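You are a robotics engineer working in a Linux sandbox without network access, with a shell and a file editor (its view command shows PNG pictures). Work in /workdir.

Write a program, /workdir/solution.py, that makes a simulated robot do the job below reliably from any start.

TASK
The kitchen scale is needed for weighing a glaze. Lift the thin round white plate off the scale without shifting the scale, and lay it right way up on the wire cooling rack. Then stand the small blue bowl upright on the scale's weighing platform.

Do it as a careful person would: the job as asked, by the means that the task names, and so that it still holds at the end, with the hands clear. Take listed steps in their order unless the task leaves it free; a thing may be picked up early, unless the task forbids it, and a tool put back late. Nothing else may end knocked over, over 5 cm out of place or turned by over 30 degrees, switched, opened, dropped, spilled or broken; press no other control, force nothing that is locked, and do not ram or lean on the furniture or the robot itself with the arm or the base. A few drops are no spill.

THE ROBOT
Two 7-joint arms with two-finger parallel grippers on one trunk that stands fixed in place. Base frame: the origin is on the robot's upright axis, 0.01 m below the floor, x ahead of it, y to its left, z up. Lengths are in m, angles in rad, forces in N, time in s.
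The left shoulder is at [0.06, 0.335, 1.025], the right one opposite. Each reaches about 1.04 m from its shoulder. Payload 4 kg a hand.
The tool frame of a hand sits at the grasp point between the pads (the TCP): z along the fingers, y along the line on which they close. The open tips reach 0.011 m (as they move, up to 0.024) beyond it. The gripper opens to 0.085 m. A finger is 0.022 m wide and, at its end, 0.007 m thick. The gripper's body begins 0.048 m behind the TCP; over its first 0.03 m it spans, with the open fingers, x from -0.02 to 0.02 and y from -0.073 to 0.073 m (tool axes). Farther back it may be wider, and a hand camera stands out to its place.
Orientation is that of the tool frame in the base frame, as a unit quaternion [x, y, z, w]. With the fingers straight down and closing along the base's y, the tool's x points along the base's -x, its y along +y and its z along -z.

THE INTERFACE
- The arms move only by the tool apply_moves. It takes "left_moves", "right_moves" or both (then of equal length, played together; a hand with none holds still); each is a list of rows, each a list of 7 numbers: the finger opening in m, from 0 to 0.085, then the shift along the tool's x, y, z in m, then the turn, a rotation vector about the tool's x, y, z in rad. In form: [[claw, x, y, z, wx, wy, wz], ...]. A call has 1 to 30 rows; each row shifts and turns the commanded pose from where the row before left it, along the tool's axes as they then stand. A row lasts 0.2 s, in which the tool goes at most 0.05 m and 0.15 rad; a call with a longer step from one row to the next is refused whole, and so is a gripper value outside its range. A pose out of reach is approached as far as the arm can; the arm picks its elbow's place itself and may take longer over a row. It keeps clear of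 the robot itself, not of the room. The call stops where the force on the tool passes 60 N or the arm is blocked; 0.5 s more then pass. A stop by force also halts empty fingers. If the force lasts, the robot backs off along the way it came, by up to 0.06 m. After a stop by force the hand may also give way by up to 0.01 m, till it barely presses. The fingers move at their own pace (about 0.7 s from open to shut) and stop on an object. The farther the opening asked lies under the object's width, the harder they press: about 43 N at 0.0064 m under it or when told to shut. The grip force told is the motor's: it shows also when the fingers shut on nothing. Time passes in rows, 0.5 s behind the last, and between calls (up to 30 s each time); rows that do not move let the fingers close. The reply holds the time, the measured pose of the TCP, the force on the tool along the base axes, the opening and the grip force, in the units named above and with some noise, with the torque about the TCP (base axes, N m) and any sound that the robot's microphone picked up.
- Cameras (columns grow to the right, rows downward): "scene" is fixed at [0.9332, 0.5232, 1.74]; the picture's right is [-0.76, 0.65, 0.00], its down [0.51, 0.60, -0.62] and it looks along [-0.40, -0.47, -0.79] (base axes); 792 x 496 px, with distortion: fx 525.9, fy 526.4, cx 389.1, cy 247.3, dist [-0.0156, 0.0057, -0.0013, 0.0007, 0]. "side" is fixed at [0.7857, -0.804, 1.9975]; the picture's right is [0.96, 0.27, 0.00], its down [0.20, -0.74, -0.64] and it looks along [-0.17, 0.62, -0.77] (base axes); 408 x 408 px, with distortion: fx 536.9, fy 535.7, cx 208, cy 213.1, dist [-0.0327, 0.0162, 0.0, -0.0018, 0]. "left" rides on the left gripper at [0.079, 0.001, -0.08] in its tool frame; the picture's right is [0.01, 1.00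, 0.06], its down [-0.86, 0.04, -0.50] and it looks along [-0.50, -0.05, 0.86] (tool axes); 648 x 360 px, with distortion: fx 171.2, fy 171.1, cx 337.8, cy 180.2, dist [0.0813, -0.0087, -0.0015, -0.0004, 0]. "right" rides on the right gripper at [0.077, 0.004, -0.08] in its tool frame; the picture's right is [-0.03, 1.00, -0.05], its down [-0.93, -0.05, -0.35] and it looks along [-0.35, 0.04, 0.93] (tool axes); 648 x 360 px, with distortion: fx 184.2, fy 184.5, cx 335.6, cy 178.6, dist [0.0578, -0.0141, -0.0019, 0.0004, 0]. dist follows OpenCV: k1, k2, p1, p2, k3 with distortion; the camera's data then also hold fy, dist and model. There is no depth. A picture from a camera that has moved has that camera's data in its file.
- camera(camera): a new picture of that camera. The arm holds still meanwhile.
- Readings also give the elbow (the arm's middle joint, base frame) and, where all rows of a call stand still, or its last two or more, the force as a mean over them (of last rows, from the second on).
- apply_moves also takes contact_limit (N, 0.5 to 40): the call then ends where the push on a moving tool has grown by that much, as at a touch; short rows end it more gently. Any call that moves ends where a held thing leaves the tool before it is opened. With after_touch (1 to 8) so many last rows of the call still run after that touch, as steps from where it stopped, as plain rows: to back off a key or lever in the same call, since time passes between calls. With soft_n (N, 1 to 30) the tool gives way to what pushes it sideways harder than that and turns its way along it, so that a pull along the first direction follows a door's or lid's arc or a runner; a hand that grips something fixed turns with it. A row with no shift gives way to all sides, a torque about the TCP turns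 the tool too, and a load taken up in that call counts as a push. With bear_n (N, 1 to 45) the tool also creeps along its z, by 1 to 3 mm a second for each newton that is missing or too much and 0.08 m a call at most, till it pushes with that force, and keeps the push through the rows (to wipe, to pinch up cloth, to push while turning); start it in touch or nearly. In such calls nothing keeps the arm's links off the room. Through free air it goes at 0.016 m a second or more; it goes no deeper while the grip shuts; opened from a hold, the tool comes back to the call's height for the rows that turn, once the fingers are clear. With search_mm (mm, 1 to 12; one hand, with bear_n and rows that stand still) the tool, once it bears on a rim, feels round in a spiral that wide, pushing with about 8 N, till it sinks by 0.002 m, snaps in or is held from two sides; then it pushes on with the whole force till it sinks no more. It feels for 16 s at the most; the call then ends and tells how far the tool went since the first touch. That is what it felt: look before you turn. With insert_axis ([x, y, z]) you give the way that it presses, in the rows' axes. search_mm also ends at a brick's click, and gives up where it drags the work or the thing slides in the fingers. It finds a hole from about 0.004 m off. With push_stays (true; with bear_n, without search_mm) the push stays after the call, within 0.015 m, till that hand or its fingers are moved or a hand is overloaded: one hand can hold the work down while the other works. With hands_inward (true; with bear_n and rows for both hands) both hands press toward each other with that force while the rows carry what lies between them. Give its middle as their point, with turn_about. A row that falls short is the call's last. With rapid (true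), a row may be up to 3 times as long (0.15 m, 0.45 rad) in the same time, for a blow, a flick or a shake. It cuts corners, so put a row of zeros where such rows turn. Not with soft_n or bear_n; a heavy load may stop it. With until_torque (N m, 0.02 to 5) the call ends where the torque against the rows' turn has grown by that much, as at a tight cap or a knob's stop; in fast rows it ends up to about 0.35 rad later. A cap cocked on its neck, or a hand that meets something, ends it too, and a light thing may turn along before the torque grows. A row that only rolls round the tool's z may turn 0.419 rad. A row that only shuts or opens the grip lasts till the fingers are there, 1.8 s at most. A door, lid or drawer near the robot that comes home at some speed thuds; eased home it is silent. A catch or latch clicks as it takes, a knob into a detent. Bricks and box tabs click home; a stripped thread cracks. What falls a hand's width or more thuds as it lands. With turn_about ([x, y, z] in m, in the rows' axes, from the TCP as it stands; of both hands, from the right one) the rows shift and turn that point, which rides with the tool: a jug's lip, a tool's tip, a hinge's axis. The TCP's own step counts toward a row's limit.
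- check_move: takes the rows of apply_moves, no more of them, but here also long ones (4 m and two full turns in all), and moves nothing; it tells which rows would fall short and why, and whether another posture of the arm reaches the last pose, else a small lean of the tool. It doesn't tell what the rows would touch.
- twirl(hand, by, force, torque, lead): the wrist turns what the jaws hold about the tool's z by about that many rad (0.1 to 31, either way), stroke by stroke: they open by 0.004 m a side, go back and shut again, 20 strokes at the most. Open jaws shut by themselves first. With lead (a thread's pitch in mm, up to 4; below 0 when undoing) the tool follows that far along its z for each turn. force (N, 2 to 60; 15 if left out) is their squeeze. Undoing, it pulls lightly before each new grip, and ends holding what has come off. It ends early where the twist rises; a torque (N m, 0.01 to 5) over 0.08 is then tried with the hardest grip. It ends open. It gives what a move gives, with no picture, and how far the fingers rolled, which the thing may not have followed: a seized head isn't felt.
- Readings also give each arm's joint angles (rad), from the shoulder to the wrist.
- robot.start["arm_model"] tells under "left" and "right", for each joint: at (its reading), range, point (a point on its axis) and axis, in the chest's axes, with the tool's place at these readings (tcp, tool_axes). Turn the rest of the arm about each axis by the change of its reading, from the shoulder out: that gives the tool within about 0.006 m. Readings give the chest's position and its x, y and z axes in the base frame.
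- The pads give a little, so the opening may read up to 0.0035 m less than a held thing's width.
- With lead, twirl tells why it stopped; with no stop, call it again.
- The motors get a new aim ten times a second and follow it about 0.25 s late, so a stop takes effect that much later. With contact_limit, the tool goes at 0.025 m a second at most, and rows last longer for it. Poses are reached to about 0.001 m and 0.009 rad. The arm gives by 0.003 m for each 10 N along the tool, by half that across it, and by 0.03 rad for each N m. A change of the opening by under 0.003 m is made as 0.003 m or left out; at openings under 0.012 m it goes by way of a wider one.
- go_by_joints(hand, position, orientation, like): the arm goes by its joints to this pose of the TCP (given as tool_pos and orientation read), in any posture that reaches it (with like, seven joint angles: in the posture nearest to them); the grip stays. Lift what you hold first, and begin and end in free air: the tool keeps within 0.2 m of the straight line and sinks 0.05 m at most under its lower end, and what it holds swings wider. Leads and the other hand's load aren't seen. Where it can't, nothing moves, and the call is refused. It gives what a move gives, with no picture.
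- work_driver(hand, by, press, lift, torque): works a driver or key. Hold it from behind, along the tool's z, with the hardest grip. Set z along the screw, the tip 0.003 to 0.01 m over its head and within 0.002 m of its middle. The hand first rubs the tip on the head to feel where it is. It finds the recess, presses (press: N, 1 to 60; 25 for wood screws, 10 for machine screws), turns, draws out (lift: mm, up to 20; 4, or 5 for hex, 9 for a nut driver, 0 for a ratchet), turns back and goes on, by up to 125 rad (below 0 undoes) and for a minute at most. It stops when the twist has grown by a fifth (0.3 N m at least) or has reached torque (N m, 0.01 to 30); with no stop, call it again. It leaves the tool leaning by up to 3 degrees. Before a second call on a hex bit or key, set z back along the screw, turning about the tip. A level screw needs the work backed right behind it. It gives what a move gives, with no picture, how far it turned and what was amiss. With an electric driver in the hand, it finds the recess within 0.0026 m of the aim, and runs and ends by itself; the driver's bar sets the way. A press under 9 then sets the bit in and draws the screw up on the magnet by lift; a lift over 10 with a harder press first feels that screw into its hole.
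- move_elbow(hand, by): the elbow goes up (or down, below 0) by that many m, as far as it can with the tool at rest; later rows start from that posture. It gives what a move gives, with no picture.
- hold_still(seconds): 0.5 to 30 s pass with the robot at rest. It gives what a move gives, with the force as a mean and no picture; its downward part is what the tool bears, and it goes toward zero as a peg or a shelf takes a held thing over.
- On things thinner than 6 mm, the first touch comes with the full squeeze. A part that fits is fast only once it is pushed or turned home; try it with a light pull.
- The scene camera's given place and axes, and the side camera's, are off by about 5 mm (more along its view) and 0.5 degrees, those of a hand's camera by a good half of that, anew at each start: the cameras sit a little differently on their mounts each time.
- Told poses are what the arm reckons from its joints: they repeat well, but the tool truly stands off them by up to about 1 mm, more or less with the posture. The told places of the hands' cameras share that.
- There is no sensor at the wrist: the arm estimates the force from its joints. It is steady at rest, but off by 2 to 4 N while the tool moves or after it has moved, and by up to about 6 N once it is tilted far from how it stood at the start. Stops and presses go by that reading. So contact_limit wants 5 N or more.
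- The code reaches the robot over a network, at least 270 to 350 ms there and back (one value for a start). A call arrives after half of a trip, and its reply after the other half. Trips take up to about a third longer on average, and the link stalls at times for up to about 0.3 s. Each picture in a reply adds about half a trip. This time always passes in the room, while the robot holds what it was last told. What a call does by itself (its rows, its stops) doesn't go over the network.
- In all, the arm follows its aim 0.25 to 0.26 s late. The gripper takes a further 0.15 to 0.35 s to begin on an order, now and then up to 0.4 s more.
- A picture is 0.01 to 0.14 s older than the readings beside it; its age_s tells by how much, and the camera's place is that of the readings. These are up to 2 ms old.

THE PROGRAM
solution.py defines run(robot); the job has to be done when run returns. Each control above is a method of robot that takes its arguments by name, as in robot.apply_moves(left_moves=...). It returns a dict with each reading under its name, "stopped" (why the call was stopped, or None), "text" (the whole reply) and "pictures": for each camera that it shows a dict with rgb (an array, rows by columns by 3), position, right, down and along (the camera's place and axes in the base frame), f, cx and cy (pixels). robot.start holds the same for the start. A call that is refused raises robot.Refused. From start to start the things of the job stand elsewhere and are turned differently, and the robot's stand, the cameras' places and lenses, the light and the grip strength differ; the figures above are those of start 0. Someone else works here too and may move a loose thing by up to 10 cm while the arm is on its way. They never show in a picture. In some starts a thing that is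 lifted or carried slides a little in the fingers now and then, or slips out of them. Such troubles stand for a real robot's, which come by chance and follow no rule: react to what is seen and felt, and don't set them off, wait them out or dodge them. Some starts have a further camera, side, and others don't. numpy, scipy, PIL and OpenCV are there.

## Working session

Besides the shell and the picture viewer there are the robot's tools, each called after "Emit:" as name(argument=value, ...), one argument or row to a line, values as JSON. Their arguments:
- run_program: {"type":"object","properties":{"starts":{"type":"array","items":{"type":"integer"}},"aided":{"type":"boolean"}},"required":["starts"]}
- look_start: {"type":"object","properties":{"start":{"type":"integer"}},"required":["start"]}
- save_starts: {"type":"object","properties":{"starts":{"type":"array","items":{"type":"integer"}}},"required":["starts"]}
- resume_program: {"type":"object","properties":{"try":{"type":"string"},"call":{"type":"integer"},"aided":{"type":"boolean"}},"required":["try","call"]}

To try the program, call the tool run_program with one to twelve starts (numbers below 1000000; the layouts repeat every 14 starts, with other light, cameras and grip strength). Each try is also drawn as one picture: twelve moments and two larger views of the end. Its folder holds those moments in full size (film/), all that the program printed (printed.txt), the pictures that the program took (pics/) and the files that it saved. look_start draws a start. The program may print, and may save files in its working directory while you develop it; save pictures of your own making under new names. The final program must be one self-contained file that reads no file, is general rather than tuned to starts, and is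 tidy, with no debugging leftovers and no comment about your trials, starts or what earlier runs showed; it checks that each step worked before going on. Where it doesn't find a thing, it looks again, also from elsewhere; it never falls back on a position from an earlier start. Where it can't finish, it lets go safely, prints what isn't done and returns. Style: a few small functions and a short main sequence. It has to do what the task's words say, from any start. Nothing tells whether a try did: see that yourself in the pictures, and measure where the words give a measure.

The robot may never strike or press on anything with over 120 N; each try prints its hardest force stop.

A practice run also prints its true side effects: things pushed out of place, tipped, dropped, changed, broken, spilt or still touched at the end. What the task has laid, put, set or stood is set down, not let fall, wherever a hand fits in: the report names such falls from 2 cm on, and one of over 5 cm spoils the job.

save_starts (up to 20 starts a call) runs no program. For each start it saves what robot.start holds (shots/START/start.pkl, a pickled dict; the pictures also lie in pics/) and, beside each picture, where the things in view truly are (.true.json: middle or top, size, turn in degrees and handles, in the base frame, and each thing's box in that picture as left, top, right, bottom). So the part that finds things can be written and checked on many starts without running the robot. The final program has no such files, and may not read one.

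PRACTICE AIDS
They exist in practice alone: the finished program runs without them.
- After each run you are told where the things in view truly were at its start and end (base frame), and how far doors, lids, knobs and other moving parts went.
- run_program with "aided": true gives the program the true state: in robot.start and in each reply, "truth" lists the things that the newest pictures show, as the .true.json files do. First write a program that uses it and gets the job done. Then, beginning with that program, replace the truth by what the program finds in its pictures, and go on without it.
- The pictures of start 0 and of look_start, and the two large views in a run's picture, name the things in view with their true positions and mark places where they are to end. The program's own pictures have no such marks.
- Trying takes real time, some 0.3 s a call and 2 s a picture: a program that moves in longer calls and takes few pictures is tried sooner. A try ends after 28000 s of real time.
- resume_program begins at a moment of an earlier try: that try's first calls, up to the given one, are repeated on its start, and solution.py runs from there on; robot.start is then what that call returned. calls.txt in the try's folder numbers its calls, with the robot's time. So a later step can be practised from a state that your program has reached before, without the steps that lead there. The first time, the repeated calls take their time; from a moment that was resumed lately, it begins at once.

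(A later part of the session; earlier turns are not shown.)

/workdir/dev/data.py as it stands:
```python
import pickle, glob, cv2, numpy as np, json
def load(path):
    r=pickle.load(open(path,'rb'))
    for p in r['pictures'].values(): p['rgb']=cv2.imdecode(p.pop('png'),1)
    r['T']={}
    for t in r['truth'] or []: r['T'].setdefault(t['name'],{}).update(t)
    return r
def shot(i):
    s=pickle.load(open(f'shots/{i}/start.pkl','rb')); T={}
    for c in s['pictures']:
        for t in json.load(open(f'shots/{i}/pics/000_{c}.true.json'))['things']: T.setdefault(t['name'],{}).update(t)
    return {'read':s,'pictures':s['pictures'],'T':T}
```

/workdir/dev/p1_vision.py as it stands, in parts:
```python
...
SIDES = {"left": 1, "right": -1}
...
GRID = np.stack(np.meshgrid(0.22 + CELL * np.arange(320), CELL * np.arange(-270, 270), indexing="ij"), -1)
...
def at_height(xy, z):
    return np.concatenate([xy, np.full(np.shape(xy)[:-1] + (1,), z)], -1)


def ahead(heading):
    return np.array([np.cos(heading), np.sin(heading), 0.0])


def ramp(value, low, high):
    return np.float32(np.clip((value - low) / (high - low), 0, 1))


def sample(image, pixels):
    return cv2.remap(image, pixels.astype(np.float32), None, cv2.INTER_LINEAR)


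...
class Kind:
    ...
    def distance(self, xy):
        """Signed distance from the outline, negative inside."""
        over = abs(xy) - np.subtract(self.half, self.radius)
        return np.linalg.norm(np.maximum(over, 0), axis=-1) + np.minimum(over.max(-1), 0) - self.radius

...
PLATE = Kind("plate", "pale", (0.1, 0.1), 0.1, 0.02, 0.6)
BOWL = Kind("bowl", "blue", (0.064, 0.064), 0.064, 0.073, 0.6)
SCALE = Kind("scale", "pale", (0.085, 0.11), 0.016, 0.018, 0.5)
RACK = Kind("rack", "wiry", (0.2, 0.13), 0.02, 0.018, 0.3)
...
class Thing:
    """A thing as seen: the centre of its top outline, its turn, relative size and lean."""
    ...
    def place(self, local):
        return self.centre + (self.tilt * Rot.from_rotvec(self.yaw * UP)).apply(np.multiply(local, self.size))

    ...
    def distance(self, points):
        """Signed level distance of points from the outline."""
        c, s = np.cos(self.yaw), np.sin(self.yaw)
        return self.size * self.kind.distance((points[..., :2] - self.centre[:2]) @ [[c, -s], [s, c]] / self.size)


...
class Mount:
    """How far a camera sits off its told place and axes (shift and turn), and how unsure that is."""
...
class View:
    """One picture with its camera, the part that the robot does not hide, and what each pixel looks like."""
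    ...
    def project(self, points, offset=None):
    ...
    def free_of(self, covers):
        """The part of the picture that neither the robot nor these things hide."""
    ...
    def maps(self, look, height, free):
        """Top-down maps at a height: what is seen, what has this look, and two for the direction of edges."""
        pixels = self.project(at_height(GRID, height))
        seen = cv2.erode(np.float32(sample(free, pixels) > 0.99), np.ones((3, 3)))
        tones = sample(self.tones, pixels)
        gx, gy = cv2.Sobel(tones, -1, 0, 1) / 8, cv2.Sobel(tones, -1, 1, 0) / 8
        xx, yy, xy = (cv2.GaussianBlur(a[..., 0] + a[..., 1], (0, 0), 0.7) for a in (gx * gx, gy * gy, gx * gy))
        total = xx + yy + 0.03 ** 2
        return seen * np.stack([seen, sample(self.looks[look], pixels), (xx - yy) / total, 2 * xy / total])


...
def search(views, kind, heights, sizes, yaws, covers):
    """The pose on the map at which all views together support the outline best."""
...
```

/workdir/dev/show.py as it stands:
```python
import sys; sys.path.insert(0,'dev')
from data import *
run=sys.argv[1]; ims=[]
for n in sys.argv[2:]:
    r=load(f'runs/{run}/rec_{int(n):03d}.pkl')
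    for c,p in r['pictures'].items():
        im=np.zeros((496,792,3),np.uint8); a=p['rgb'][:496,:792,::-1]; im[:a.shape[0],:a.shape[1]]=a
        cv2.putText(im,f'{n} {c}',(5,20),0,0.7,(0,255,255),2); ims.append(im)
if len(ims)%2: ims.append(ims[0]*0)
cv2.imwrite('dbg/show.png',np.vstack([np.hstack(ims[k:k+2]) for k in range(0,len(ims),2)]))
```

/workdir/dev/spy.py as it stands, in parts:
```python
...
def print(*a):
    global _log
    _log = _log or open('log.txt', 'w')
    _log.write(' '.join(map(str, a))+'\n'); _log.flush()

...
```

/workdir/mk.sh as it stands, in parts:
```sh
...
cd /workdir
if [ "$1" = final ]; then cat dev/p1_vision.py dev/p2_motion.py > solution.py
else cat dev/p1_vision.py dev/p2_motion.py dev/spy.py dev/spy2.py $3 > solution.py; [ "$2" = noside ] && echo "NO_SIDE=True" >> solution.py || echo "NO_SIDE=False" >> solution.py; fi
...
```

Emit:
run_program(
  starts=[34,35,36,37,38,39,41,42,44,45,46,47],
  aided=true,
)

```text
start 34: the program ran to its end; ended at 174 s after 110 calls; force stops 0; side effects: none; picture: runs/012_start34/film.png
truly, at the start (base frame, m): side plate middle [0.632, 0.067, 0.923], turned -160.0 degrees; cooling rack top [0.722, -0.246, 0.914], turned -7.0 degrees; small bowl middle [0.456, 0.459, 0.932], turned 103.0 degrees; kitchen scale pan top [0.632, 0.067, 0.913], turned -160.0 degrees; kitchen scale tare button middle [0.545, 0.145, 0.914], slid to -0.0 (shut 0.0, open 0.002); kitchen scale middle [0.626, 0.084, 0.904], turned -160.0 degrees; cooling rack middle [0.722, -0.246, 0.905], turned -7.0 degrees; whisk middle [0.721, 0.37, 0.922], turned -82.0 degrees
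truly, at the end (base frame, m): side plate middle [0.719, -0.225, 0.923], turned 175.0 degrees; cooling rack top [0.722, -0.246, 0.913], turned -7.0 degrees; small bowl middle [0.634, 0.066, 0.95], turned 58.0 degrees; kitchen scale pan top [0.632, 0.067, 0.913], turned -160.0 degrees; kitchen scale tare button middle [0.545, 0.145, 0.914], slid to -0.0 (shut 0.0, open 0.002); kitchen scale middle [0.626, 0.084, 0.904], turned -160.0 degrees; cooling rack middle [0.722, -0.246, 0.904], turned -7.0 degrees; whisk middle [0.721, 0.37, 0.922], turned -82.0 degrees; measuring jug middle [0.859, 0.344, 0.968], turned -61.0 degrees
truly, parts that move: kitchen scale tare button slides from 0 (shut) to 2 (open) mm: -0 at the start, -0 to -0 on the way, -0 at the end
Done: the plate lies on the rack and the bowl stands on the scale.

start 35: the program ran to its end; ended at 175 s after 106 calls; force stops 0; side effects: none; picture: runs/012_start35/film.png
truly, at the start (base frame, m): side plate middle [0.686, -0.017, 0.921], turned 176.0 degrees; cooling rack top [0.79, -0.317, 0.911], turned -171.0 degrees; small bowl middle [0.697, 0.356, 0.93], turned -60.0 degrees; kitchen scale pan top [0.686, -0.017, 0.911], turned 176.0 degrees; kitchen scale tare button middle [0.638, 0.09, 0.912], slid to -0.0 (shut 0.0, open 0.002); kitchen scale middle [0.687, 0.001, 0.902], turned 176.0 degrees
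truly, at the end (base frame, m): side plate middle [0.788, -0.305, 0.921], turned 156.0 degrees; cooling rack top [0.79, -0.317, 0.911], turned -171.0 degrees; small bowl middle [0.687, -0.019, 0.948], turned -95.0 degrees; kitchen scale pan top [0.686, -0.017, 0.911], turned 176.0 degrees; kitchen scale tare button middle [0.638, 0.09, 0.912], slid to -0.0 (shut 0.0, open 0.002); kitchen scale middle [0.687, 0.001, 0.902], turned 176.0 degrees; cooling rack middle [0.79, -0.317, 0.902], turned -171.0 degrees; whisk middle [0.798, 0.287, 0.92], turned -104.0 degrees
truly, parts that move: kitchen scale tare button slides from 0 (shut) to 2 (open) mm: -0 at the start, -0 to -0 on the way, -0 at the end
Done: the plate lies on the rack and the bowl stands on the scale.

start 36: the program ran to its end; ended at 172 s after 106 calls; force stops 0; side effects: none; picture: runs/012_start36/film.png
truly, at the start (base frame, m): side plate middle [0.696, -0.014, 0.918], turned 170.0 degrees; cooling rack top [0.746, -0.328, 0.908], turned 2.0 degrees; small bowl middle [0.696, 0.305, 0.927], turned -142.0 degrees; kitchen scale pan top [0.696, -0.014, 0.908], turned 170.0 degrees; kitchen scale tare button middle [0.661, 0.098, 0.909], slid to -0.0 (shut 0.0, open 0.002); kitchen scale middle [0.7, 0.004, 0.899], turned 170.0 degrees
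truly, at the end (base frame, m): side plate middle [0.741, -0.293, 0.918], turned 155.0 degrees; cooling rack top [0.747, -0.328, 0.908], turned 2.0 degrees; small bowl middle [0.7, -0.016, 0.945], turned -165.0 degrees; kitchen scale pan top [0.696, -0.014, 0.908], turned 170.0 degrees; kitchen scale tare button middle [0.661, 0.098, 0.909], slid to -0.0 (shut 0.0, open 0.002); kitchen scale middle [0.7, 0.004, 0.899], turned 170.0 degrees; cooling rack middle [0.747, -0.328, 0.899], turned 2.0 degrees; whisk middle [0.828, 0.265, 0.917], turned -130.0 degrees
truly, parts that move: kitchen scale tare button slides from 0 (shut) to 2 (open) mm: -0 at the start, -0 to -0 on the way, -0 at the end
Done: the plate lies on the rack and the bowl stands on the scale.

start 37: the program ran to its end; ended at 171 s after 106 calls; force stops 0; side effects: none; picture: runs/012_start37/film.png
truly, at the start (base frame, m): side plate middle [0.649, -0.132, 0.932], turned 166.0 degrees; cooling rack top [0.585, -0.357, 0.922], turned 173.0 degrees; small bowl middle [0.679, 0.297, 0.941], turned -115.0 degrees; kitchen scale pan top [0.649, -0.132, 0.922], turned 166.0 degrees; cooling rack middle [0.585, -0.357, 0.913], turned 173.0 degrees; kitchen scale middle [0.654, -0.114, 0.913], turned 166.0 degrees; kitchen scale tare button middle [0.622, -0.017, 0.923], slid to -0.0 (shut 0.0, open 0.002)
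truly, at the end (base frame, m): side plate middle [0.563, -0.346, 0.932], turned 133.0 degrees; cooling rack top [0.585, -0.357, 0.922], turned 173.0 degrees; small bowl middle [0.649, -0.133, 0.959], turned -145.0 degrees; kitchen scale pan top [0.649, -0.132, 0.922], turned 166.0 degrees; cooling rack middle [0.585, -0.357, 0.913], turned 173.0 degrees; kitchen scale tare button middle [0.622, -0.017, 0.923], slid to -0.0 (shut 0.0, open 0.002); kitchen scale middle [0.654, -0.114, 0.913], turned 166.0 degrees; measuring jug middle [0.885, 0.042, 0.977], turned -60.0 degrees; whisk middle [0.793, 0.16, 0.931], turned -119.0 degrees
truly, parts that move: kitchen scale tare button slides from 0 (shut) to 2 (open) mm: -0 at the start, -0 to -0 on the way, -0 at the end
Done: the plate lies on the rack and the bowl stands on the scale.

start 38: the program ran to its end; ended at 171 s after 106 calls; force stops 0; side effects: none; picture: runs/012_start38/film.png
truly, at the start (base frame, m): side plate middle [0.789, -0.024, 0.919], turned 175.0 degrees; cooling rack top [0.744, -0.316, 0.909], turned -178.0 degrees; small bowl middle [0.66, 0.28, 0.928], turned 104.0 degrees; kitchen scale pan top [0.789, -0.024, 0.909], turned 175.0 degrees; cooling rack middle [0.744, -0.316, 0.9], turned -178.0 degrees
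truly, at the end (base frame, m): side plate middle [0.743, -0.309, 0.919], turned 152.0 degrees; cooling rack top [0.744, -0.316, 0.909], turned -178.0 degrees; small bowl middle [0.792, -0.024, 0.946], turned 80.0 degrees; kitchen scale pan top [0.789, -0.024, 0.909], turned 175.0 degrees; kitchen scale tare button middle [0.744, 0.085, 0.91], slid to -0.0 (shut 0.0, open 0.002); cooling rack middle [0.744, -0.316, 0.9], turned -178.0 degrees; kitchen scale middle [0.791, -0.006, 0.9], turned 175.0 degrees; whisk middle [0.887, 0.262, 0.918], turned -80.0 degrees
truly, parts that move: kitchen scale tare button slides from 0 (shut) to 2 (open) mm: -0 at the start, -0 to -0 on the way, -0 at the end
Done: the plate lies on the rack and the bowl stands on the scale.

start 39: the program ran to its end; ended at 164 s after 110 calls; force stops 0; side effects: none; picture: runs/012_start39/film.png
truly, at the start (base frame, m): side plate middle [0.696, -0.056, 0.92], turned 174.0 degrees; cooling rack top [0.635, -0.282, 0.91], turned 173.0 degrees; small bowl middle [0.644, 0.159, 0.928], turned -180.0 degrees; kitchen scale pan top [0.696, -0.056, 0.91], turned 174.0 degrees; cooling rack middle [0.635, -0.282, 0.901], turned 173.0 degrees; kitchen scale tare button middle [0.653, 0.054, 0.911], slid to -0.0 (shut 0.0, open 0.002); kitchen scale middle [0.698, -0.038, 0.901], turned 174.0 degrees
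truly, at the end (base frame, m): side plate middle [0.648, -0.273, 0.92], turned 162.0 degrees; cooling rack top [0.635, -0.282, 0.91], turned 173.0 degrees; small bowl middle [0.698, -0.055, 0.946], turned 168.0 degrees; kitchen scale pan top [0.696, -0.056, 0.91], turned 174.0 degrees; cooling rack middle [0.635, -0.282, 0.901], turned 173.0 degrees; kitchen scale tare button middle [0.653, 0.053, 0.911], slid to -0.0 (shut 0.0, open 0.002); kitchen scale middle [0.698, -0.038, 0.901], turned 174.0 degrees; whisk middle [0.827, 0.24, 0.918], turned -82.0 degrees
truly, parts that move: kitchen scale tare button slides from 0 (shut) to 2 (open) mm: -0 at the start, -0 to -0 on the way, -0 at the end
Done: the plate lies on the rack and the bowl stands on the scale.

start 41: the program ran to its end; ended at 167 s after 106 calls; force stops 0; side effects: none; picture: runs/012_start41/film.png
truly, at the start (base frame, m): side plate middle [0.699, -0.008, 0.931], turned -171.0 degrees; cooling rack top [0.693, -0.325, 0.922], turned -156.0 degrees; small bowl middle [0.556, 0.316, 0.94], turned 39.0 degrees; kitchen scale pan top [0.699, -0.008, 0.921], turned -171.0 degrees; kitchen scale tare button middle [0.629, 0.086, 0.922], slid to -0.0 (shut 0.0, open 0.002); cooling rack middle [0.693, -0.325, 0.913], turned -156.0 degrees; kitchen scale middle [0.696, 0.009, 0.912], turned -171.0 degrees; whisk middle [0.778, 0.279, 0.93], turned -128.0 degrees
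truly, at the end (base frame, m): side plate middle [0.692, -0.32, 0.932], turned 162.0 degrees; cooling rack top [0.693, -0.325, 0.922], turned -156.0 degrees; small bowl middle [0.702, -0.013, 0.958], turned 16.0 degrees; kitchen scale pan top [0.699, -0.008, 0.921], turned -171.0 degrees; kitchen scale tare button middle [0.629, 0.086, 0.922], slid to -0.0 (shut 0.0, open 0.002); cooling rack middle [0.693, -0.325, 0.913], turned -156.0 degrees; kitchen scale middle [0.696, 0.009, 0.912], turned -171.0 degrees; whisk middle [0.778, 0.279, 0.93], turned -128.0 degrees; measuring jug middle [0.915, 0.225, 0.976], turned -41.0 degrees
truly, parts that move: kitchen scale tare button slides from 0 (shut) to 2 (open) mm: -0 at the start, -0 to -0 on the way, -0 at the end
Done: the plate lies on the rack and the bowl stands on the scale.

start 42: the program ran to its end; ended at 169 s after 110 calls; force stops 0; side effects: none; picture: runs/012_start42/film.png
truly, at the start (base frame, m): side plate middle [0.653, 0.036, 0.938], turned 166.0 degrees; cooling rack top [0.664, -0.246, 0.928], turned -178.0 degrees; small bowl middle [0.606, 0.316, 0.946], turned -50.0 degrees; kitchen scale pan top [0.653, 0.036, 0.928], turned 166.0 degrees; kitchen scale tare button middle [0.626, 0.15, 0.929], slid to -0.0 (shut 0.0, open 0.002); kitchen scale middle [0.658, 0.053, 0.919], turned 166.0 degrees; cooling rack middle [0.664, -0.246, 0.919], turned -178.0 degrees
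truly, at the end (base frame, m): side plate middle [0.664, -0.24, 0.938], turned 144.0 degrees; cooling rack top [0.664, -0.246, 0.928], turned -178.0 degrees; small bowl middle [0.657, 0.035, 0.964], turned -79.0 degrees; kitchen scale pan top [0.653, 0.036, 0.928], turned 166.0 degrees; kitchen scale tare button middle [0.626, 0.15, 0.929], slid to -0.0 (shut 0.0, open 0.002); cooling rack middle [0.664, -0.246, 0.919], turned -178.0 degrees; kitchen scale middle [0.658, 0.053, 0.919], turned 166.0 degrees
truly, parts that move: kitchen scale tare button slides from 0 (shut) to 2 (open) mm: -0 at the start, -0 to -0 on the way, -0 at the end
Done: the plate lies on the rack and the bowl stands on the scale.

start 44: the program ran to its end; ended at 171 s after 106 calls; force stops 0; side effects: none; picture: runs/012_start44/film.png
truly, at the start (base frame, m): side plate middle [0.68, 0.015, 0.93], turned -175.0 degrees; cooling rack top [0.739, -0.25, 0.921], turned -163.0 degrees; small bowl middle [0.636, 0.375, 0.939], turned 102.0 degrees; kitchen scale pan top [0.68, 0.015, 0.92], turned -175.0 degrees; kitchen scale tare button middle [0.615, 0.113, 0.921], slid to -0.0 (shut 0.0, open 0.002); kitchen scale middle [0.678, 0.033, 0.911], turned -175.0 degrees; cooling rack middle [0.739, -0.25, 0.912], turned -163.0 degrees
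truly, at the end (base frame, m): side plate middle [0.731, -0.255, 0.931], turned 162.0 degrees; cooling rack top [0.739, -0.251, 0.921], turned -163.0 degrees; small bowl middle [0.68, 0.016, 0.957], turned 74.0 degrees; kitchen scale pan top [0.68, 0.015, 0.92], turned -175.0 degrees; kitchen scale tare button middle [0.615, 0.113, 0.921], slid to -0.0 (shut 0.0, open 0.002); cooling rack middle [0.739, -0.251, 0.912], turned -163.0 degrees; kitchen scale middle [0.678, 0.033, 0.911], turned -175.0 degrees; whisk middle [0.761, 0.301, 0.929], turned -124.0 degrees; measuring jug middle [0.904, 0.264, 0.975], turned -87.0 degrees
truly, parts that move: kitchen scale tare button slides from 0 (shut) to 2 (open) mm: -0 at the start, -0 to -0 on the way, -0 at the end
Done: the plate lies on the rack and the bowl stands on the scale.

start 45: the program ran to its end; ended at 166 s after 106 calls; force stops 0; side effects: none; picture: runs/012_start45/film.png
truly, at the start (base frame, m): side plate middle [0.763, 0.055, 0.938], turned 171.0 degrees; cooling rack top [0.755, -0.289, 0.928], turned 154.0 degrees; small bowl middle [0.583, 0.303, 0.946], turned 169.0 degrees; kitchen scale pan top [0.763, 0.055, 0.928], turned 171.0 degrees; kitchen scale tare button middle [0.725, 0.166, 0.929], slid to -0.0 (shut 0.0, open 0.002); cooling rack middle [0.755, -0.29, 0.919], turned 154.0 degrees; kitchen scale middle [0.766, 0.072, 0.919], turned 171.0 degrees
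truly, at the end (base frame, m): side plate middle [0.749, -0.284, 0.938], turned 145.0 degrees; cooling rack top [0.756, -0.29, 0.928], turned 154.0 degrees; small bowl middle [0.765, 0.055, 0.964], turned 149.0 degrees; kitchen scale pan top [0.763, 0.055, 0.928], turned 171.0 degrees; kitchen scale tare button middle [0.725, 0.166, 0.929], slid to -0.0 (shut 0.0, open 0.002); cooling rack middle [0.756, -0.29, 0.919], turned 154.0 degrees; kitchen scale middle [0.766, 0.072, 0.919], turned 171.0 degrees
truly, parts that move: kitchen scale tare button slides from 0 (shut) to 2 (open) mm: -0 at the start, -0 to -0 on the way, -0 at the end
Done: the plate lies on the rack and the bowl stands on the scale.

start 46: the program ran to its end; ended at 171 s after 110 calls; force stops 0; side effects: none; picture: runs/012_start46/film.png
truly, at the start (base frame, m): side plate middle [0.684, 0.082, 0.923], turned -170.0 degrees; cooling rack top [0.732, -0.216, 0.914], turned -2.0 degrees; small bowl middle [0.531, 0.475, 0.932], turned 16.0 degrees; kitchen scale pan top [0.684, 0.082, 0.913], turned -170.0 degrees; kitchen scale middle [0.681, 0.1, 0.904], turned -170.0 degrees; kitchen scale tare button middle [0.611, 0.174, 0.914], slid to -0.0 (shut 0.0, open 0.002); cooling rack middle [0.732, -0.216, 0.905], turned -2.0 degrees
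truly, at the end (base frame, m): side plate middle [0.715, -0.208, 0.923], turned 169.0 degrees; cooling rack top [0.732, -0.216, 0.913], turned -2.0 degrees; small bowl middle [0.686, 0.082, 0.95], turned -32.0 degrees; kitchen scale pan top [0.684, 0.082, 0.913], turned -170.0 degrees; kitchen scale tare button middle [0.611, 0.174, 0.914], slid to -0.0 (shut 0.0, open 0.002); cooling rack middle [0.732, -0.216, 0.904], turned -2.0 degrees; kitchen scale middle [0.681, 0.1, 0.904], turned -170.0 degrees; whisk middle [0.756, 0.419, 0.922], turned -68.0 degrees
truly, parts that move: kitchen scale tare button slides from 0 (shut) to 2 (open) mm: -0 at the start, -0 to -0 on the way, -0 at the end
Done: the plate lies on the rack and the bowl stands on the scale.

start 47: the program ran to its end; ended at 174 s after 106 calls; force stops 0; side effects: none; picture: runs/012_start47/film.png
truly, at the start (base frame, m): side plate middle [0.649, -0.013, 0.933], turned -177.0 degrees; cooling rack top [0.635, -0.333, 0.923], turned -15.0 degrees; small bowl middle [0.511, 0.435, 0.941], turned -129.0 degrees; kitchen scale pan top [0.649, -0.013, 0.923], turned -177.0 degrees; kitchen scale tare button middle [0.588, 0.088, 0.924], slid to -0.0 (shut 0.0, open 0.002); kitchen scale middle [0.648, 0.005, 0.914], turned -177.0 degrees; cooling rack middle [0.635, -0.333, 0.914], turned -15.0 degrees
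truly, at the end (base frame, m): side plate middle [0.632, -0.325, 0.933], turned 154.0 degrees; cooling rack top [0.635, -0.333, 0.923], turned -15.0 degrees; small bowl middle [0.647, -0.017, 0.959], turned -166.0 degrees; kitchen scale pan top [0.649, -0.013, 0.923], turned -177.0 degrees; kitchen scale tare button middle [0.588, 0.088, 0.924], slid to -0.0 (shut 0.0, open 0.002); cooling rack middle [0.635, -0.333, 0.914], turned -15.0 degrees; kitchen scale middle [0.648, 0.005, 0.914], turned -177.0 degrees; whisk middle [0.748, 0.268, 0.931], turned -143.0 degrees; measuring jug middle [0.89, 0.222, 0.977], turned -148.0 degrees
truly, parts that move: kitchen scale tare button slides from 0 (shut) to 2 (open) mm: -0 at the start, -0 to -0 on the way, -0 at the end
Done: the plate lies on the rack and the bowl stands on the scale.
```

```bash
cd /workdir && python3 dev/sumlog.py 012; grep "rack score" runs/012_start{36,37,34}/log.txt
```

```text
012_start34 t 172.8 | plate 0.86/2 bowl 0.85/3 scale 0.86/2 rack 0.33/73 |  [0.0] [] Done: th
012_start35 t 173.4 | plate 0.86/3 bowl 0.85/4 scale 0.85/2 rack 0.41/11 |  [-0.02] [] Done: th
012_start36 t 169.9 | plate 0.91/3 bowl 0.88/4 scale 0.78/2 rack 0.35/22 |  [-0.04] [] Done: th
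012_start37 t 169.4 | plate 0.88/1 bowl 0.81/4 scale 0.80/2 rack 0.34/20 |  [-0.02] [] Done: th
012_start38 t 169.8 | plate 0.94/1 bowl 0.79/3 scale 0.87/1 rack 0.50/13 |  [0.0] [] Done: th
012_start39 t 162.2 | plate 0.89/2 bowl 0.83/6 scale 0.77/2 rack 0.39/18 |  [0.0] [] Done: th
012_start41 t 165.6 | plate 0.92/3 bowl 0.88/3 scale 0.84/2 rack 0.50/7 |  [-0.02] [] Done: th
012_start42 t 167.1 | plate 0.88/2 bowl 0.88/3 scale 0.79/2 rack 0.43/9 |  [0.0] [] Done: th
012_start44 t 168.9 | plate 0.79/2 bowl 0.87/2 scale 0.90/2 rack 0.43/19 |  [-0.06] [] Done: th
012_start45 t 164.5 | plate 0.86/2 bowl 0.89/4 scale 0.81/1 rack 0.47/8 |  [0.0] [] Done: th
012_start46 t 169.5 | plate 0.94/2 bowl 0.86/3 scale 0.90/1 rack 0.37/12 |  [0.0] [] Done: th
012_start47 t 172.8 | plate 0.91/1 bowl 0.88/4 scale 0.93/2 rack 0.41/9 |  [-0.04] [] Done: th
runs/012_start36/log.txt:   SEE@21 rack score 0.39 size 1.000 err [-7.  13.   1.6] yaw 3
runs/012_start36/log.txt:   SEE@47 rack score 0.35 size 1.000 err [-13.   19.    1.6] yaw 8
runs/012_start36/log.txt:   SEE@51 rack score 0.37 size 1.000 err [-10.   22.    1.6] yaw 3
runs/012_start36/log.txt:   SEE@63 rack score 0.41 size 1.000 err [-8.  10.   1.6] yaw 3
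runs/012_start37/log.txt:   SEE@21 rack score 0.45 size 1.000 err [ 1.   6.  -0.9] yaw 2
runs/012_start37/log.txt:   SEE@47 rack score 0.40 size 1.000 err [-20.    9.   -0.9] yaw 2
runs/012_start37/log.txt:   SEE@51 rack score 0.34 size 1.000 err [-17.    6.   -0.9] yaw -3
runs/012_start37/log.txt:   SEE@63 rack score 0.43 size 1.000 err [-2.   0.  -0.9] yaw 2
runs/012_start34/log.txt:   SEE@21 rack score 0.42 size 1.000 err [-1.  18.   0.2] yaw 2
runs/012_start34/log.txt:   SEE@47 rack score 0.37 size 1.000 err [-73.   63.    0.2] yaw -88
runs/012_start34/log.txt:   SEE@51 rack score 0.33 size 1.000 err [-1.  21.   0.2] yaw 2
runs/012_start34/log.txt:   SEE@55 rack score 0.44 size 1.000 err [-1.  24.   0.2] yaw 2
runs/012_start34/log.txt:   SEE@67 rack score 0.42 size 1.000 err [-4.   6.   1.2] yaw 2
```

```bash
cd /workdir && cat > dev/rk.py <<'EOF'
import sys,time,glob,re; sys.path.insert(0,'dev')
from p1_vision import *; from data import *
NAMES={PLATE:'side plate',BOWL:'small bowl',SCALE:'kitchen scale',RACK:'cooling rack'}
def true_thing(kind,T):
    T=T[NAMES[kind]]; c=np.array(T['centre']); c[2]+=kind.height/2; return Thing(kind,c,np.radians(T['yaw']))
_all={}
def case(d,n,side=True):
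    if d not in _all:
        _all[d]={}
        for f in sorted(glob.glob(d+'/rec_*.pkl')):
            for t in pickle.load(open(f,'rb'))['truth']:
                if 'centre' in t and t['name'] not in _all[d]: _all[d][t['name']]=t
    recs=[load(f) for k in range(n-3,n+1) for f in glob.glob(f'{d}/rec_{k:03d}.pkl')]
    T=dict(_all[d]); pics={}
    for r in recs:
        T.update({k:t for k,t in r['T'].items() if 'centre' in t}); pics.update({c:(p,r['read']) for c,p in r['pictures'].items()})
    return [View(p,Mount(c in SIDES),rd) for c,(p,rd) in pics.items() if side or c!='side'],T
def cases(pattern,what):
    for d in sorted(glob.glob('runs/'+pattern)):
        for n in re.findall(rf'SEE@(\d+) {what}',open(d+'/log.txt').read()): yield d,int(n)
if __name__=='__main__':
    rows=[]
    for d,n in (('runs/012_start34',47),('runs/012_start34',51),('runs/012_start37',51)):
        views,T=case(d,n); covers=[true_thing(k,T) for k in (PLATE,BOWL,SCALE)]; k=true_thing(RACK,T); row=[]
        for v in views:
            m=v.maps('wiry',k.centre[2],v.free_of(covers))
            a=np.uint8(np.clip(sample(v.rgb,v.project(at_height(GRID,k.centre[2]))),0,255))[...,::-1].copy()
            b=np.uint8(np.dstack([(1-m[0])*120+m[1]*255,m[1]*255,m[1]*255])); b[abs(k.distance(GRID))<0.0015]=(0,0,255)
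            row+=[a[20:290,70:330],b[20:290,70:330]]
        rows.append(np.hstack(row))
    cv2.imwrite('dbg/rk.png',np.vstack(rows))
EOF
python3 dev/rk.py
```

```text
(no output)
```

View /workdir/dbg/rk.png

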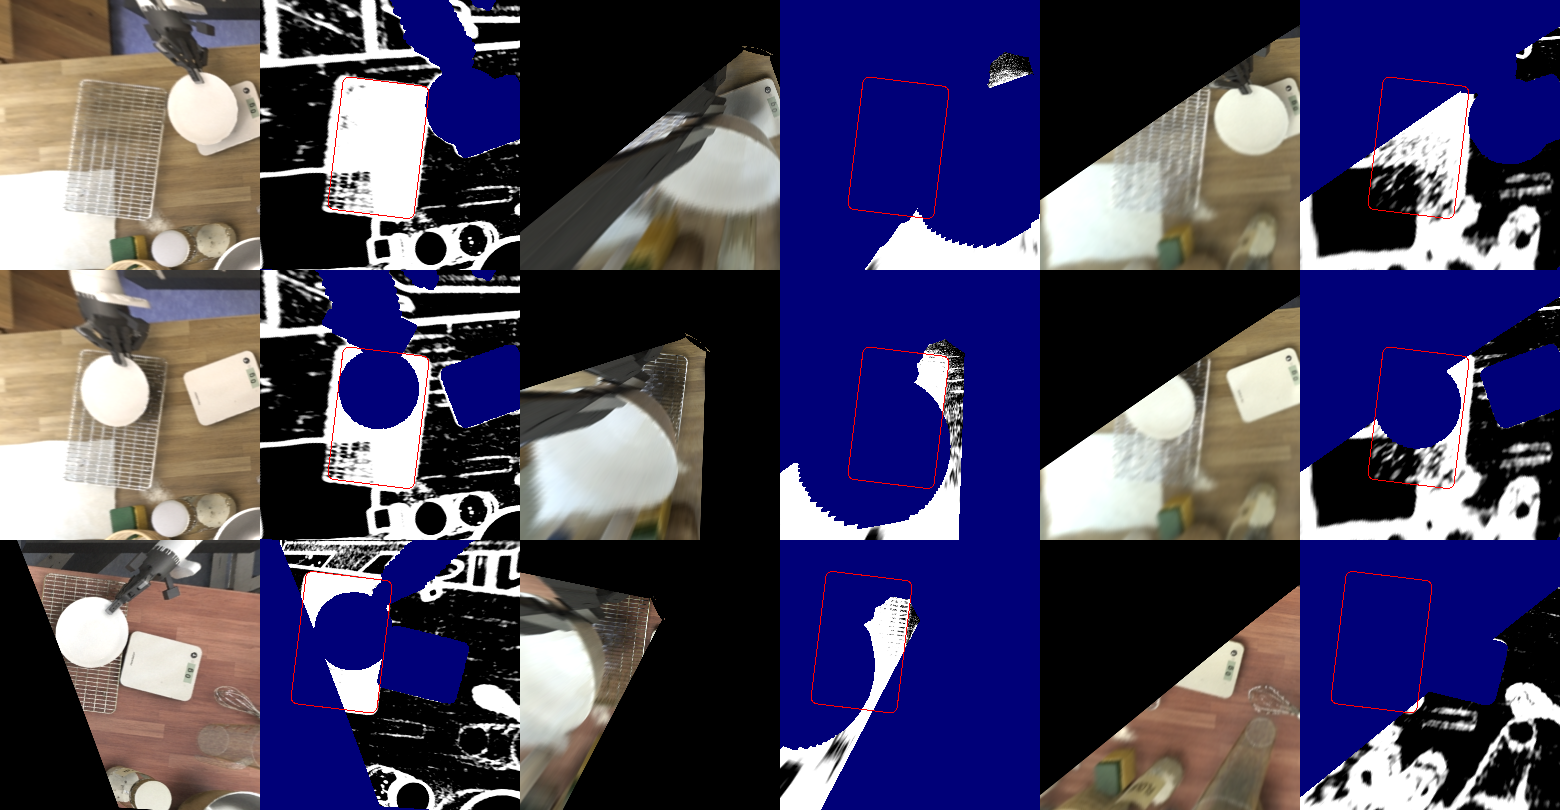

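```bash
cd /workdir && python3 - <<'EOF'
s=open('dev/p1_vision.py').read()
s=s.replace('''np.ones((3, 3)))
        tones = sample''','''np.ones((3, 3)))
        if look == "wiry":
            pixels_per_cell = abs(np.linalg.det(np.stack(np.gradient(pixels, axis=(0, 1)), -1)))
            seen *= ramp(pixels_per_cell, 0.35, 0.7)
        tones = sample''')
open('dev/p1_vision.py','w').write(s)
EOF
cat > dev/t6.py <<'EOF'
from rk import *
import multiprocessing as mp
def one(a):
    d,n=a; views,T=case(d,n,side=False); covers=[true_thing(k,T) for k in (PLATE,BOWL,SCALE)]; k=true_thing(RACK,T)
    r=search(views,RACK,[k.centre[2]],[1],np.radians(np.arange(-90,90,5)),covers)
    # score of the best false place: hide the rack
    big=replace(k,size=1.15); f=search(views,RACK,[k.centre[2]],[1],np.radians(np.arange(-90,90,15)),covers+[big])
    return d,n,f"{r.score:.2f}/{np.linalg.norm(r.centre-k.centre)*1000:.0f}mm/{(np.degrees(r.yaw-k.yaw)+90)%180-90:.0f}/f{f.score:.2f}"
if __name__=='__main__':
    cv2.setNumThreads(1)
    R=mp.Pool(2).map(one,list(cases('01[12]_*','rack')))
    for d in dict.fromkeys(r[0] for r in R): print(d[5:],'  '.join(r[2] for r in R if r[0]==d))
EOF
time python3 dev/t6.py
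```

```text
011_start20 0.56/6mm/2/f0.35  0.52/1mm/2/f0.26  0.42/4mm/2/f0.26  0.48/5mm/2/f0.26
011_start21 0.57/10mm/1/f0.27  0.52/10mm/1/f0.24  0.46/8mm/1/f0.25  0.48/8mm/1/f0.24
011_start22 0.49/15mm/3/f0.36  0.47/12mm/3/f0.38  0.46/13mm/-2/f0.24  0.50/9mm/3/f0.34
011_start24 0.49/21mm/-2/f0.40  0.45/7mm/3/f0.26  0.46/28mm/-2/f0.31  0.49/13mm/3/f0.36
011_start25 0.46/628mm/12/f0.42  0.40/23mm/2/f0.38  0.41/630mm/12/f0.40  0.41/630mm/12/f0.39
011_start26 0.51/24mm/2/f0.33  0.53/26mm/2/f0.30  0.47/22mm/2/f0.33  0.50/7mm/3/f0.33
011_start27 0.53/18mm/1/f0.38  0.47/16mm/1/f0.27  0.49/23mm/1/f0.27  0.52/12mm/1/f0.22
011_start29 0.48/12mm/0/f0.36  0.45/14mm/0/f0.22  0.43/14mm/0/f0.22  0.49/11mm/0/f0.21
011_start30 0.50/21mm/-2/f0.23  0.48/12mm/3/f0.24  0.49/28mm/-2/f0.23  0.38/17mm/-2/f0.25
011_start31 0.41/17mm/1/f0.30  0.40/15mm/1/f0.20  0.42/20mm/-4/f0.24  0.44/5mm/1/f0.24
011_start32 0.49/3mm/2/f0.37  0.41/12mm/2/f0.29  0.44/3mm/2/f0.28  0.51/2mm/2/f0.29
011_start33 0.51/3mm/0/f0.46  0.46/3mm/0/f0.27  0.39/3mm/0/f0.22  0.44/4mm/0/f0.27
012_start34 0.42/12mm/-3/f0.29  0.37/84mm/-88/f0.22  0.34/17mm/2/f0.22  0.44/24mm/2/f0.26  0.43/4mm/2/f0.23
012_start35 0.60/14mm/1/f0.23  0.56/14mm/1/f0.26  0.53/14mm/1/f0.23  0.61/6mm/1/f0.21
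012_start36 0.51/12mm/3/f0.26  0.46/19mm/8/f0.29  0.45/17mm/3/f0.33  0.47/6mm/3/f0.32
012_start37 0.47/5mm/2/f0.29  0.42/18mm/2/f0.27  0.36/14mm/-3/f0.27  0.44/5mm/2/f0.31
012_start38 0.49/8mm/-2/f0.35  0.51/4mm/-2/f0.33  0.49/10mm/-2/f0.31  0.56/1mm/-2/f0.32
012_start39 0.48/17mm/2/f0.36  0.49/15mm/2/f0.36  0.39/32mm/-3/f0.38  0.39/11mm/2/f0.36
012_start41 0.52/9mm/1/f0.42  0.56/9mm/1/f0.22  0.45/9mm/1/f0.30  0.58/4mm/1/f0.32
012_start42 0.53/13mm/3/f0.44  0.47/13mm/3/f0.27  0.43/11mm/3/f0.30  0.46/4mm/3/f0.27
012_start44 0.49/16mm/-2/f0.38  0.45/6mm/3/f0.35  0.45/21mm/-2/f0.30  0.44/5mm/-2/f0.37
012_start45 0.49/5mm/1/f0.28  0.50/5mm/1/f0.21  0.46/5mm/1/f0.20  0.55/3mm/1/f0.29
012_start46 0.48/14mm/2/f0.39  0.41/16mm/2/f0.28  0.37/15mm/2/f0.26  0.44/12mm/2/f0.26
012_start47 0.52/12mm/0/f0.38  0.51/9mm/0/f0.23  0.41/8mm/0/f0.21  0.45/10mm/0/f0.22
real	2m4.671s
user	3m57.246s
sys	0m6.441s
```

```bash
cd /workdir && cat > dev/t7.py <<'EOF'
from rk import *
for d,n in (('runs/012_start34',21),('runs/011_start25',25),('runs/012_start37',21),('runs/011_start29',25)):
    views,T=case(d,n); k=true_thing(RACK,T)
    g=np.stack(np.meshgrid(np.arange(-.19,.19,.001),np.arange(-.12,.12,.001),indexing='ij'),-1)
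    P=k.place(at_height(g,0).reshape(-1,3)).reshape(g.shape[:2]+(3,))
    for v in views:
        px=v.project(P); s=sample(v.free,px)>0.99
        if s.mean()<0.5: continue
        t=sample(v.tones[...,0],px); t=(t-cv2.GaussianBlur(t,(0,0),15))*cv2.erode(np.uint8(s),np.ones((30,30)))
        out=[]
        for ax in (0,1):
            f=abs(np.fft.rfft(t,4096,axis=ax)).mean(1-ax); f[:70]=0; i=f.argmax(); out.append(f'{4096/i:.1f}mm amp {2*f[i]/t.shape[ax]:.3f}')
        print(d,v.rgb.shape,out)
EOF
python3 dev/t7.py
```

```text
runs/012_start34 (360, 648, 3) ['38.6mm amp 0.017', '32.0mm amp 0.044']
runs/012_start34 (496, 792, 3) ['12.6mm amp 0.143', '32.8mm amp 0.080']
runs/011_start25 (496, 792, 3) ['12.6mm amp 0.151', '32.8mm amp 0.072']
runs/011_start25 (360, 648, 3) ['12.3mm amp 0.054', '32.3mm amp 0.047']
runs/011_start25 (408, 408, 3) ['12.5mm amp 0.243', '32.3mm amp 0.053']
runs/012_start37 (496, 792, 3) ['12.4mm amp 0.217', '32.3mm amp 0.054']
runs/012_start37 (360, 648, 3) ['12.4mm amp 0.060', '32.5mm amp 0.058']
runs/011_start29 (496, 792, 3) ['12.5mm amp 0.104', '32.5mm amp 0.061']
runs/011_start29 (408, 408, 3) ['12.5mm amp 0.032', '31.5mm amp 0.054']
```

```bash
cd /workdir && cat > dev/t8.py <<'EOF'
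from rk import *
import multiprocessing as mp
def blur(a,s): return cv2.GaussianBlur(np.float32(a),(0,0),s)
def detail(view,height,free):
    pixels=view.project(at_height(GRID,height))
    seen=(sample(free,pixels)>0.99)&(abs(np.linalg.det(np.stack(np.gradient(pixels,axis=(0,1)),-1)))>0.4)
    tone=sample(view.tones[...,0],pixels)
    fine=seen*(tone-blur(tone*seen,4)/(blur(seen,4)+1e-3))
    return np.float32(seen),np.float32(fine/np.sqrt(blur(fine**2,3)+0.03**2))
def mesh(details,yaw):
    amps=[]
    for spacing,angle in ((0.0125,yaw),(0.0325,yaw+np.pi/2)):
        phase=np.float32(GRID@ahead(angle)[:2]*2*np.pi/spacing); c,s=np.cos(phase),np.sin(phase)
        amps.append([2*np.hypot(blur(d*c,5),blur(d*s,5)) for d in details])
    return np.array(amps)
if __name__=='__main__':
    rows=[]
    for d,n in (('runs/012_start34',47),('runs/011_start25',59),('runs/011_start29',25),('runs/012_start37',63)):
        views,T=case(d,n,side=False); covers=[true_thing(k,T) for k in (PLATE,BOWL,SCALE)]; k=true_thing(RACK,T); row=[]
        seen,det=zip(*[detail(v,k.centre[2],v.free_of(covers)) for v in views]); A=mesh(det,k.yaw+0.03)
        for i in range(len(views)):
            b=np.uint8(np.clip(np.dstack([(1-seen[i])*120,A[0,i]*255,A[1,i]*255]),0,255)); b[abs(k.distance(GRID))<0.0015]=255
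            row.append(b[20:290])
        rows.append(np.hstack(row))
    cv2.imwrite('dbg/rk.png',np.vstack(rows))
EOF
python3 dev/t8.py
```

```text
(no output)
```

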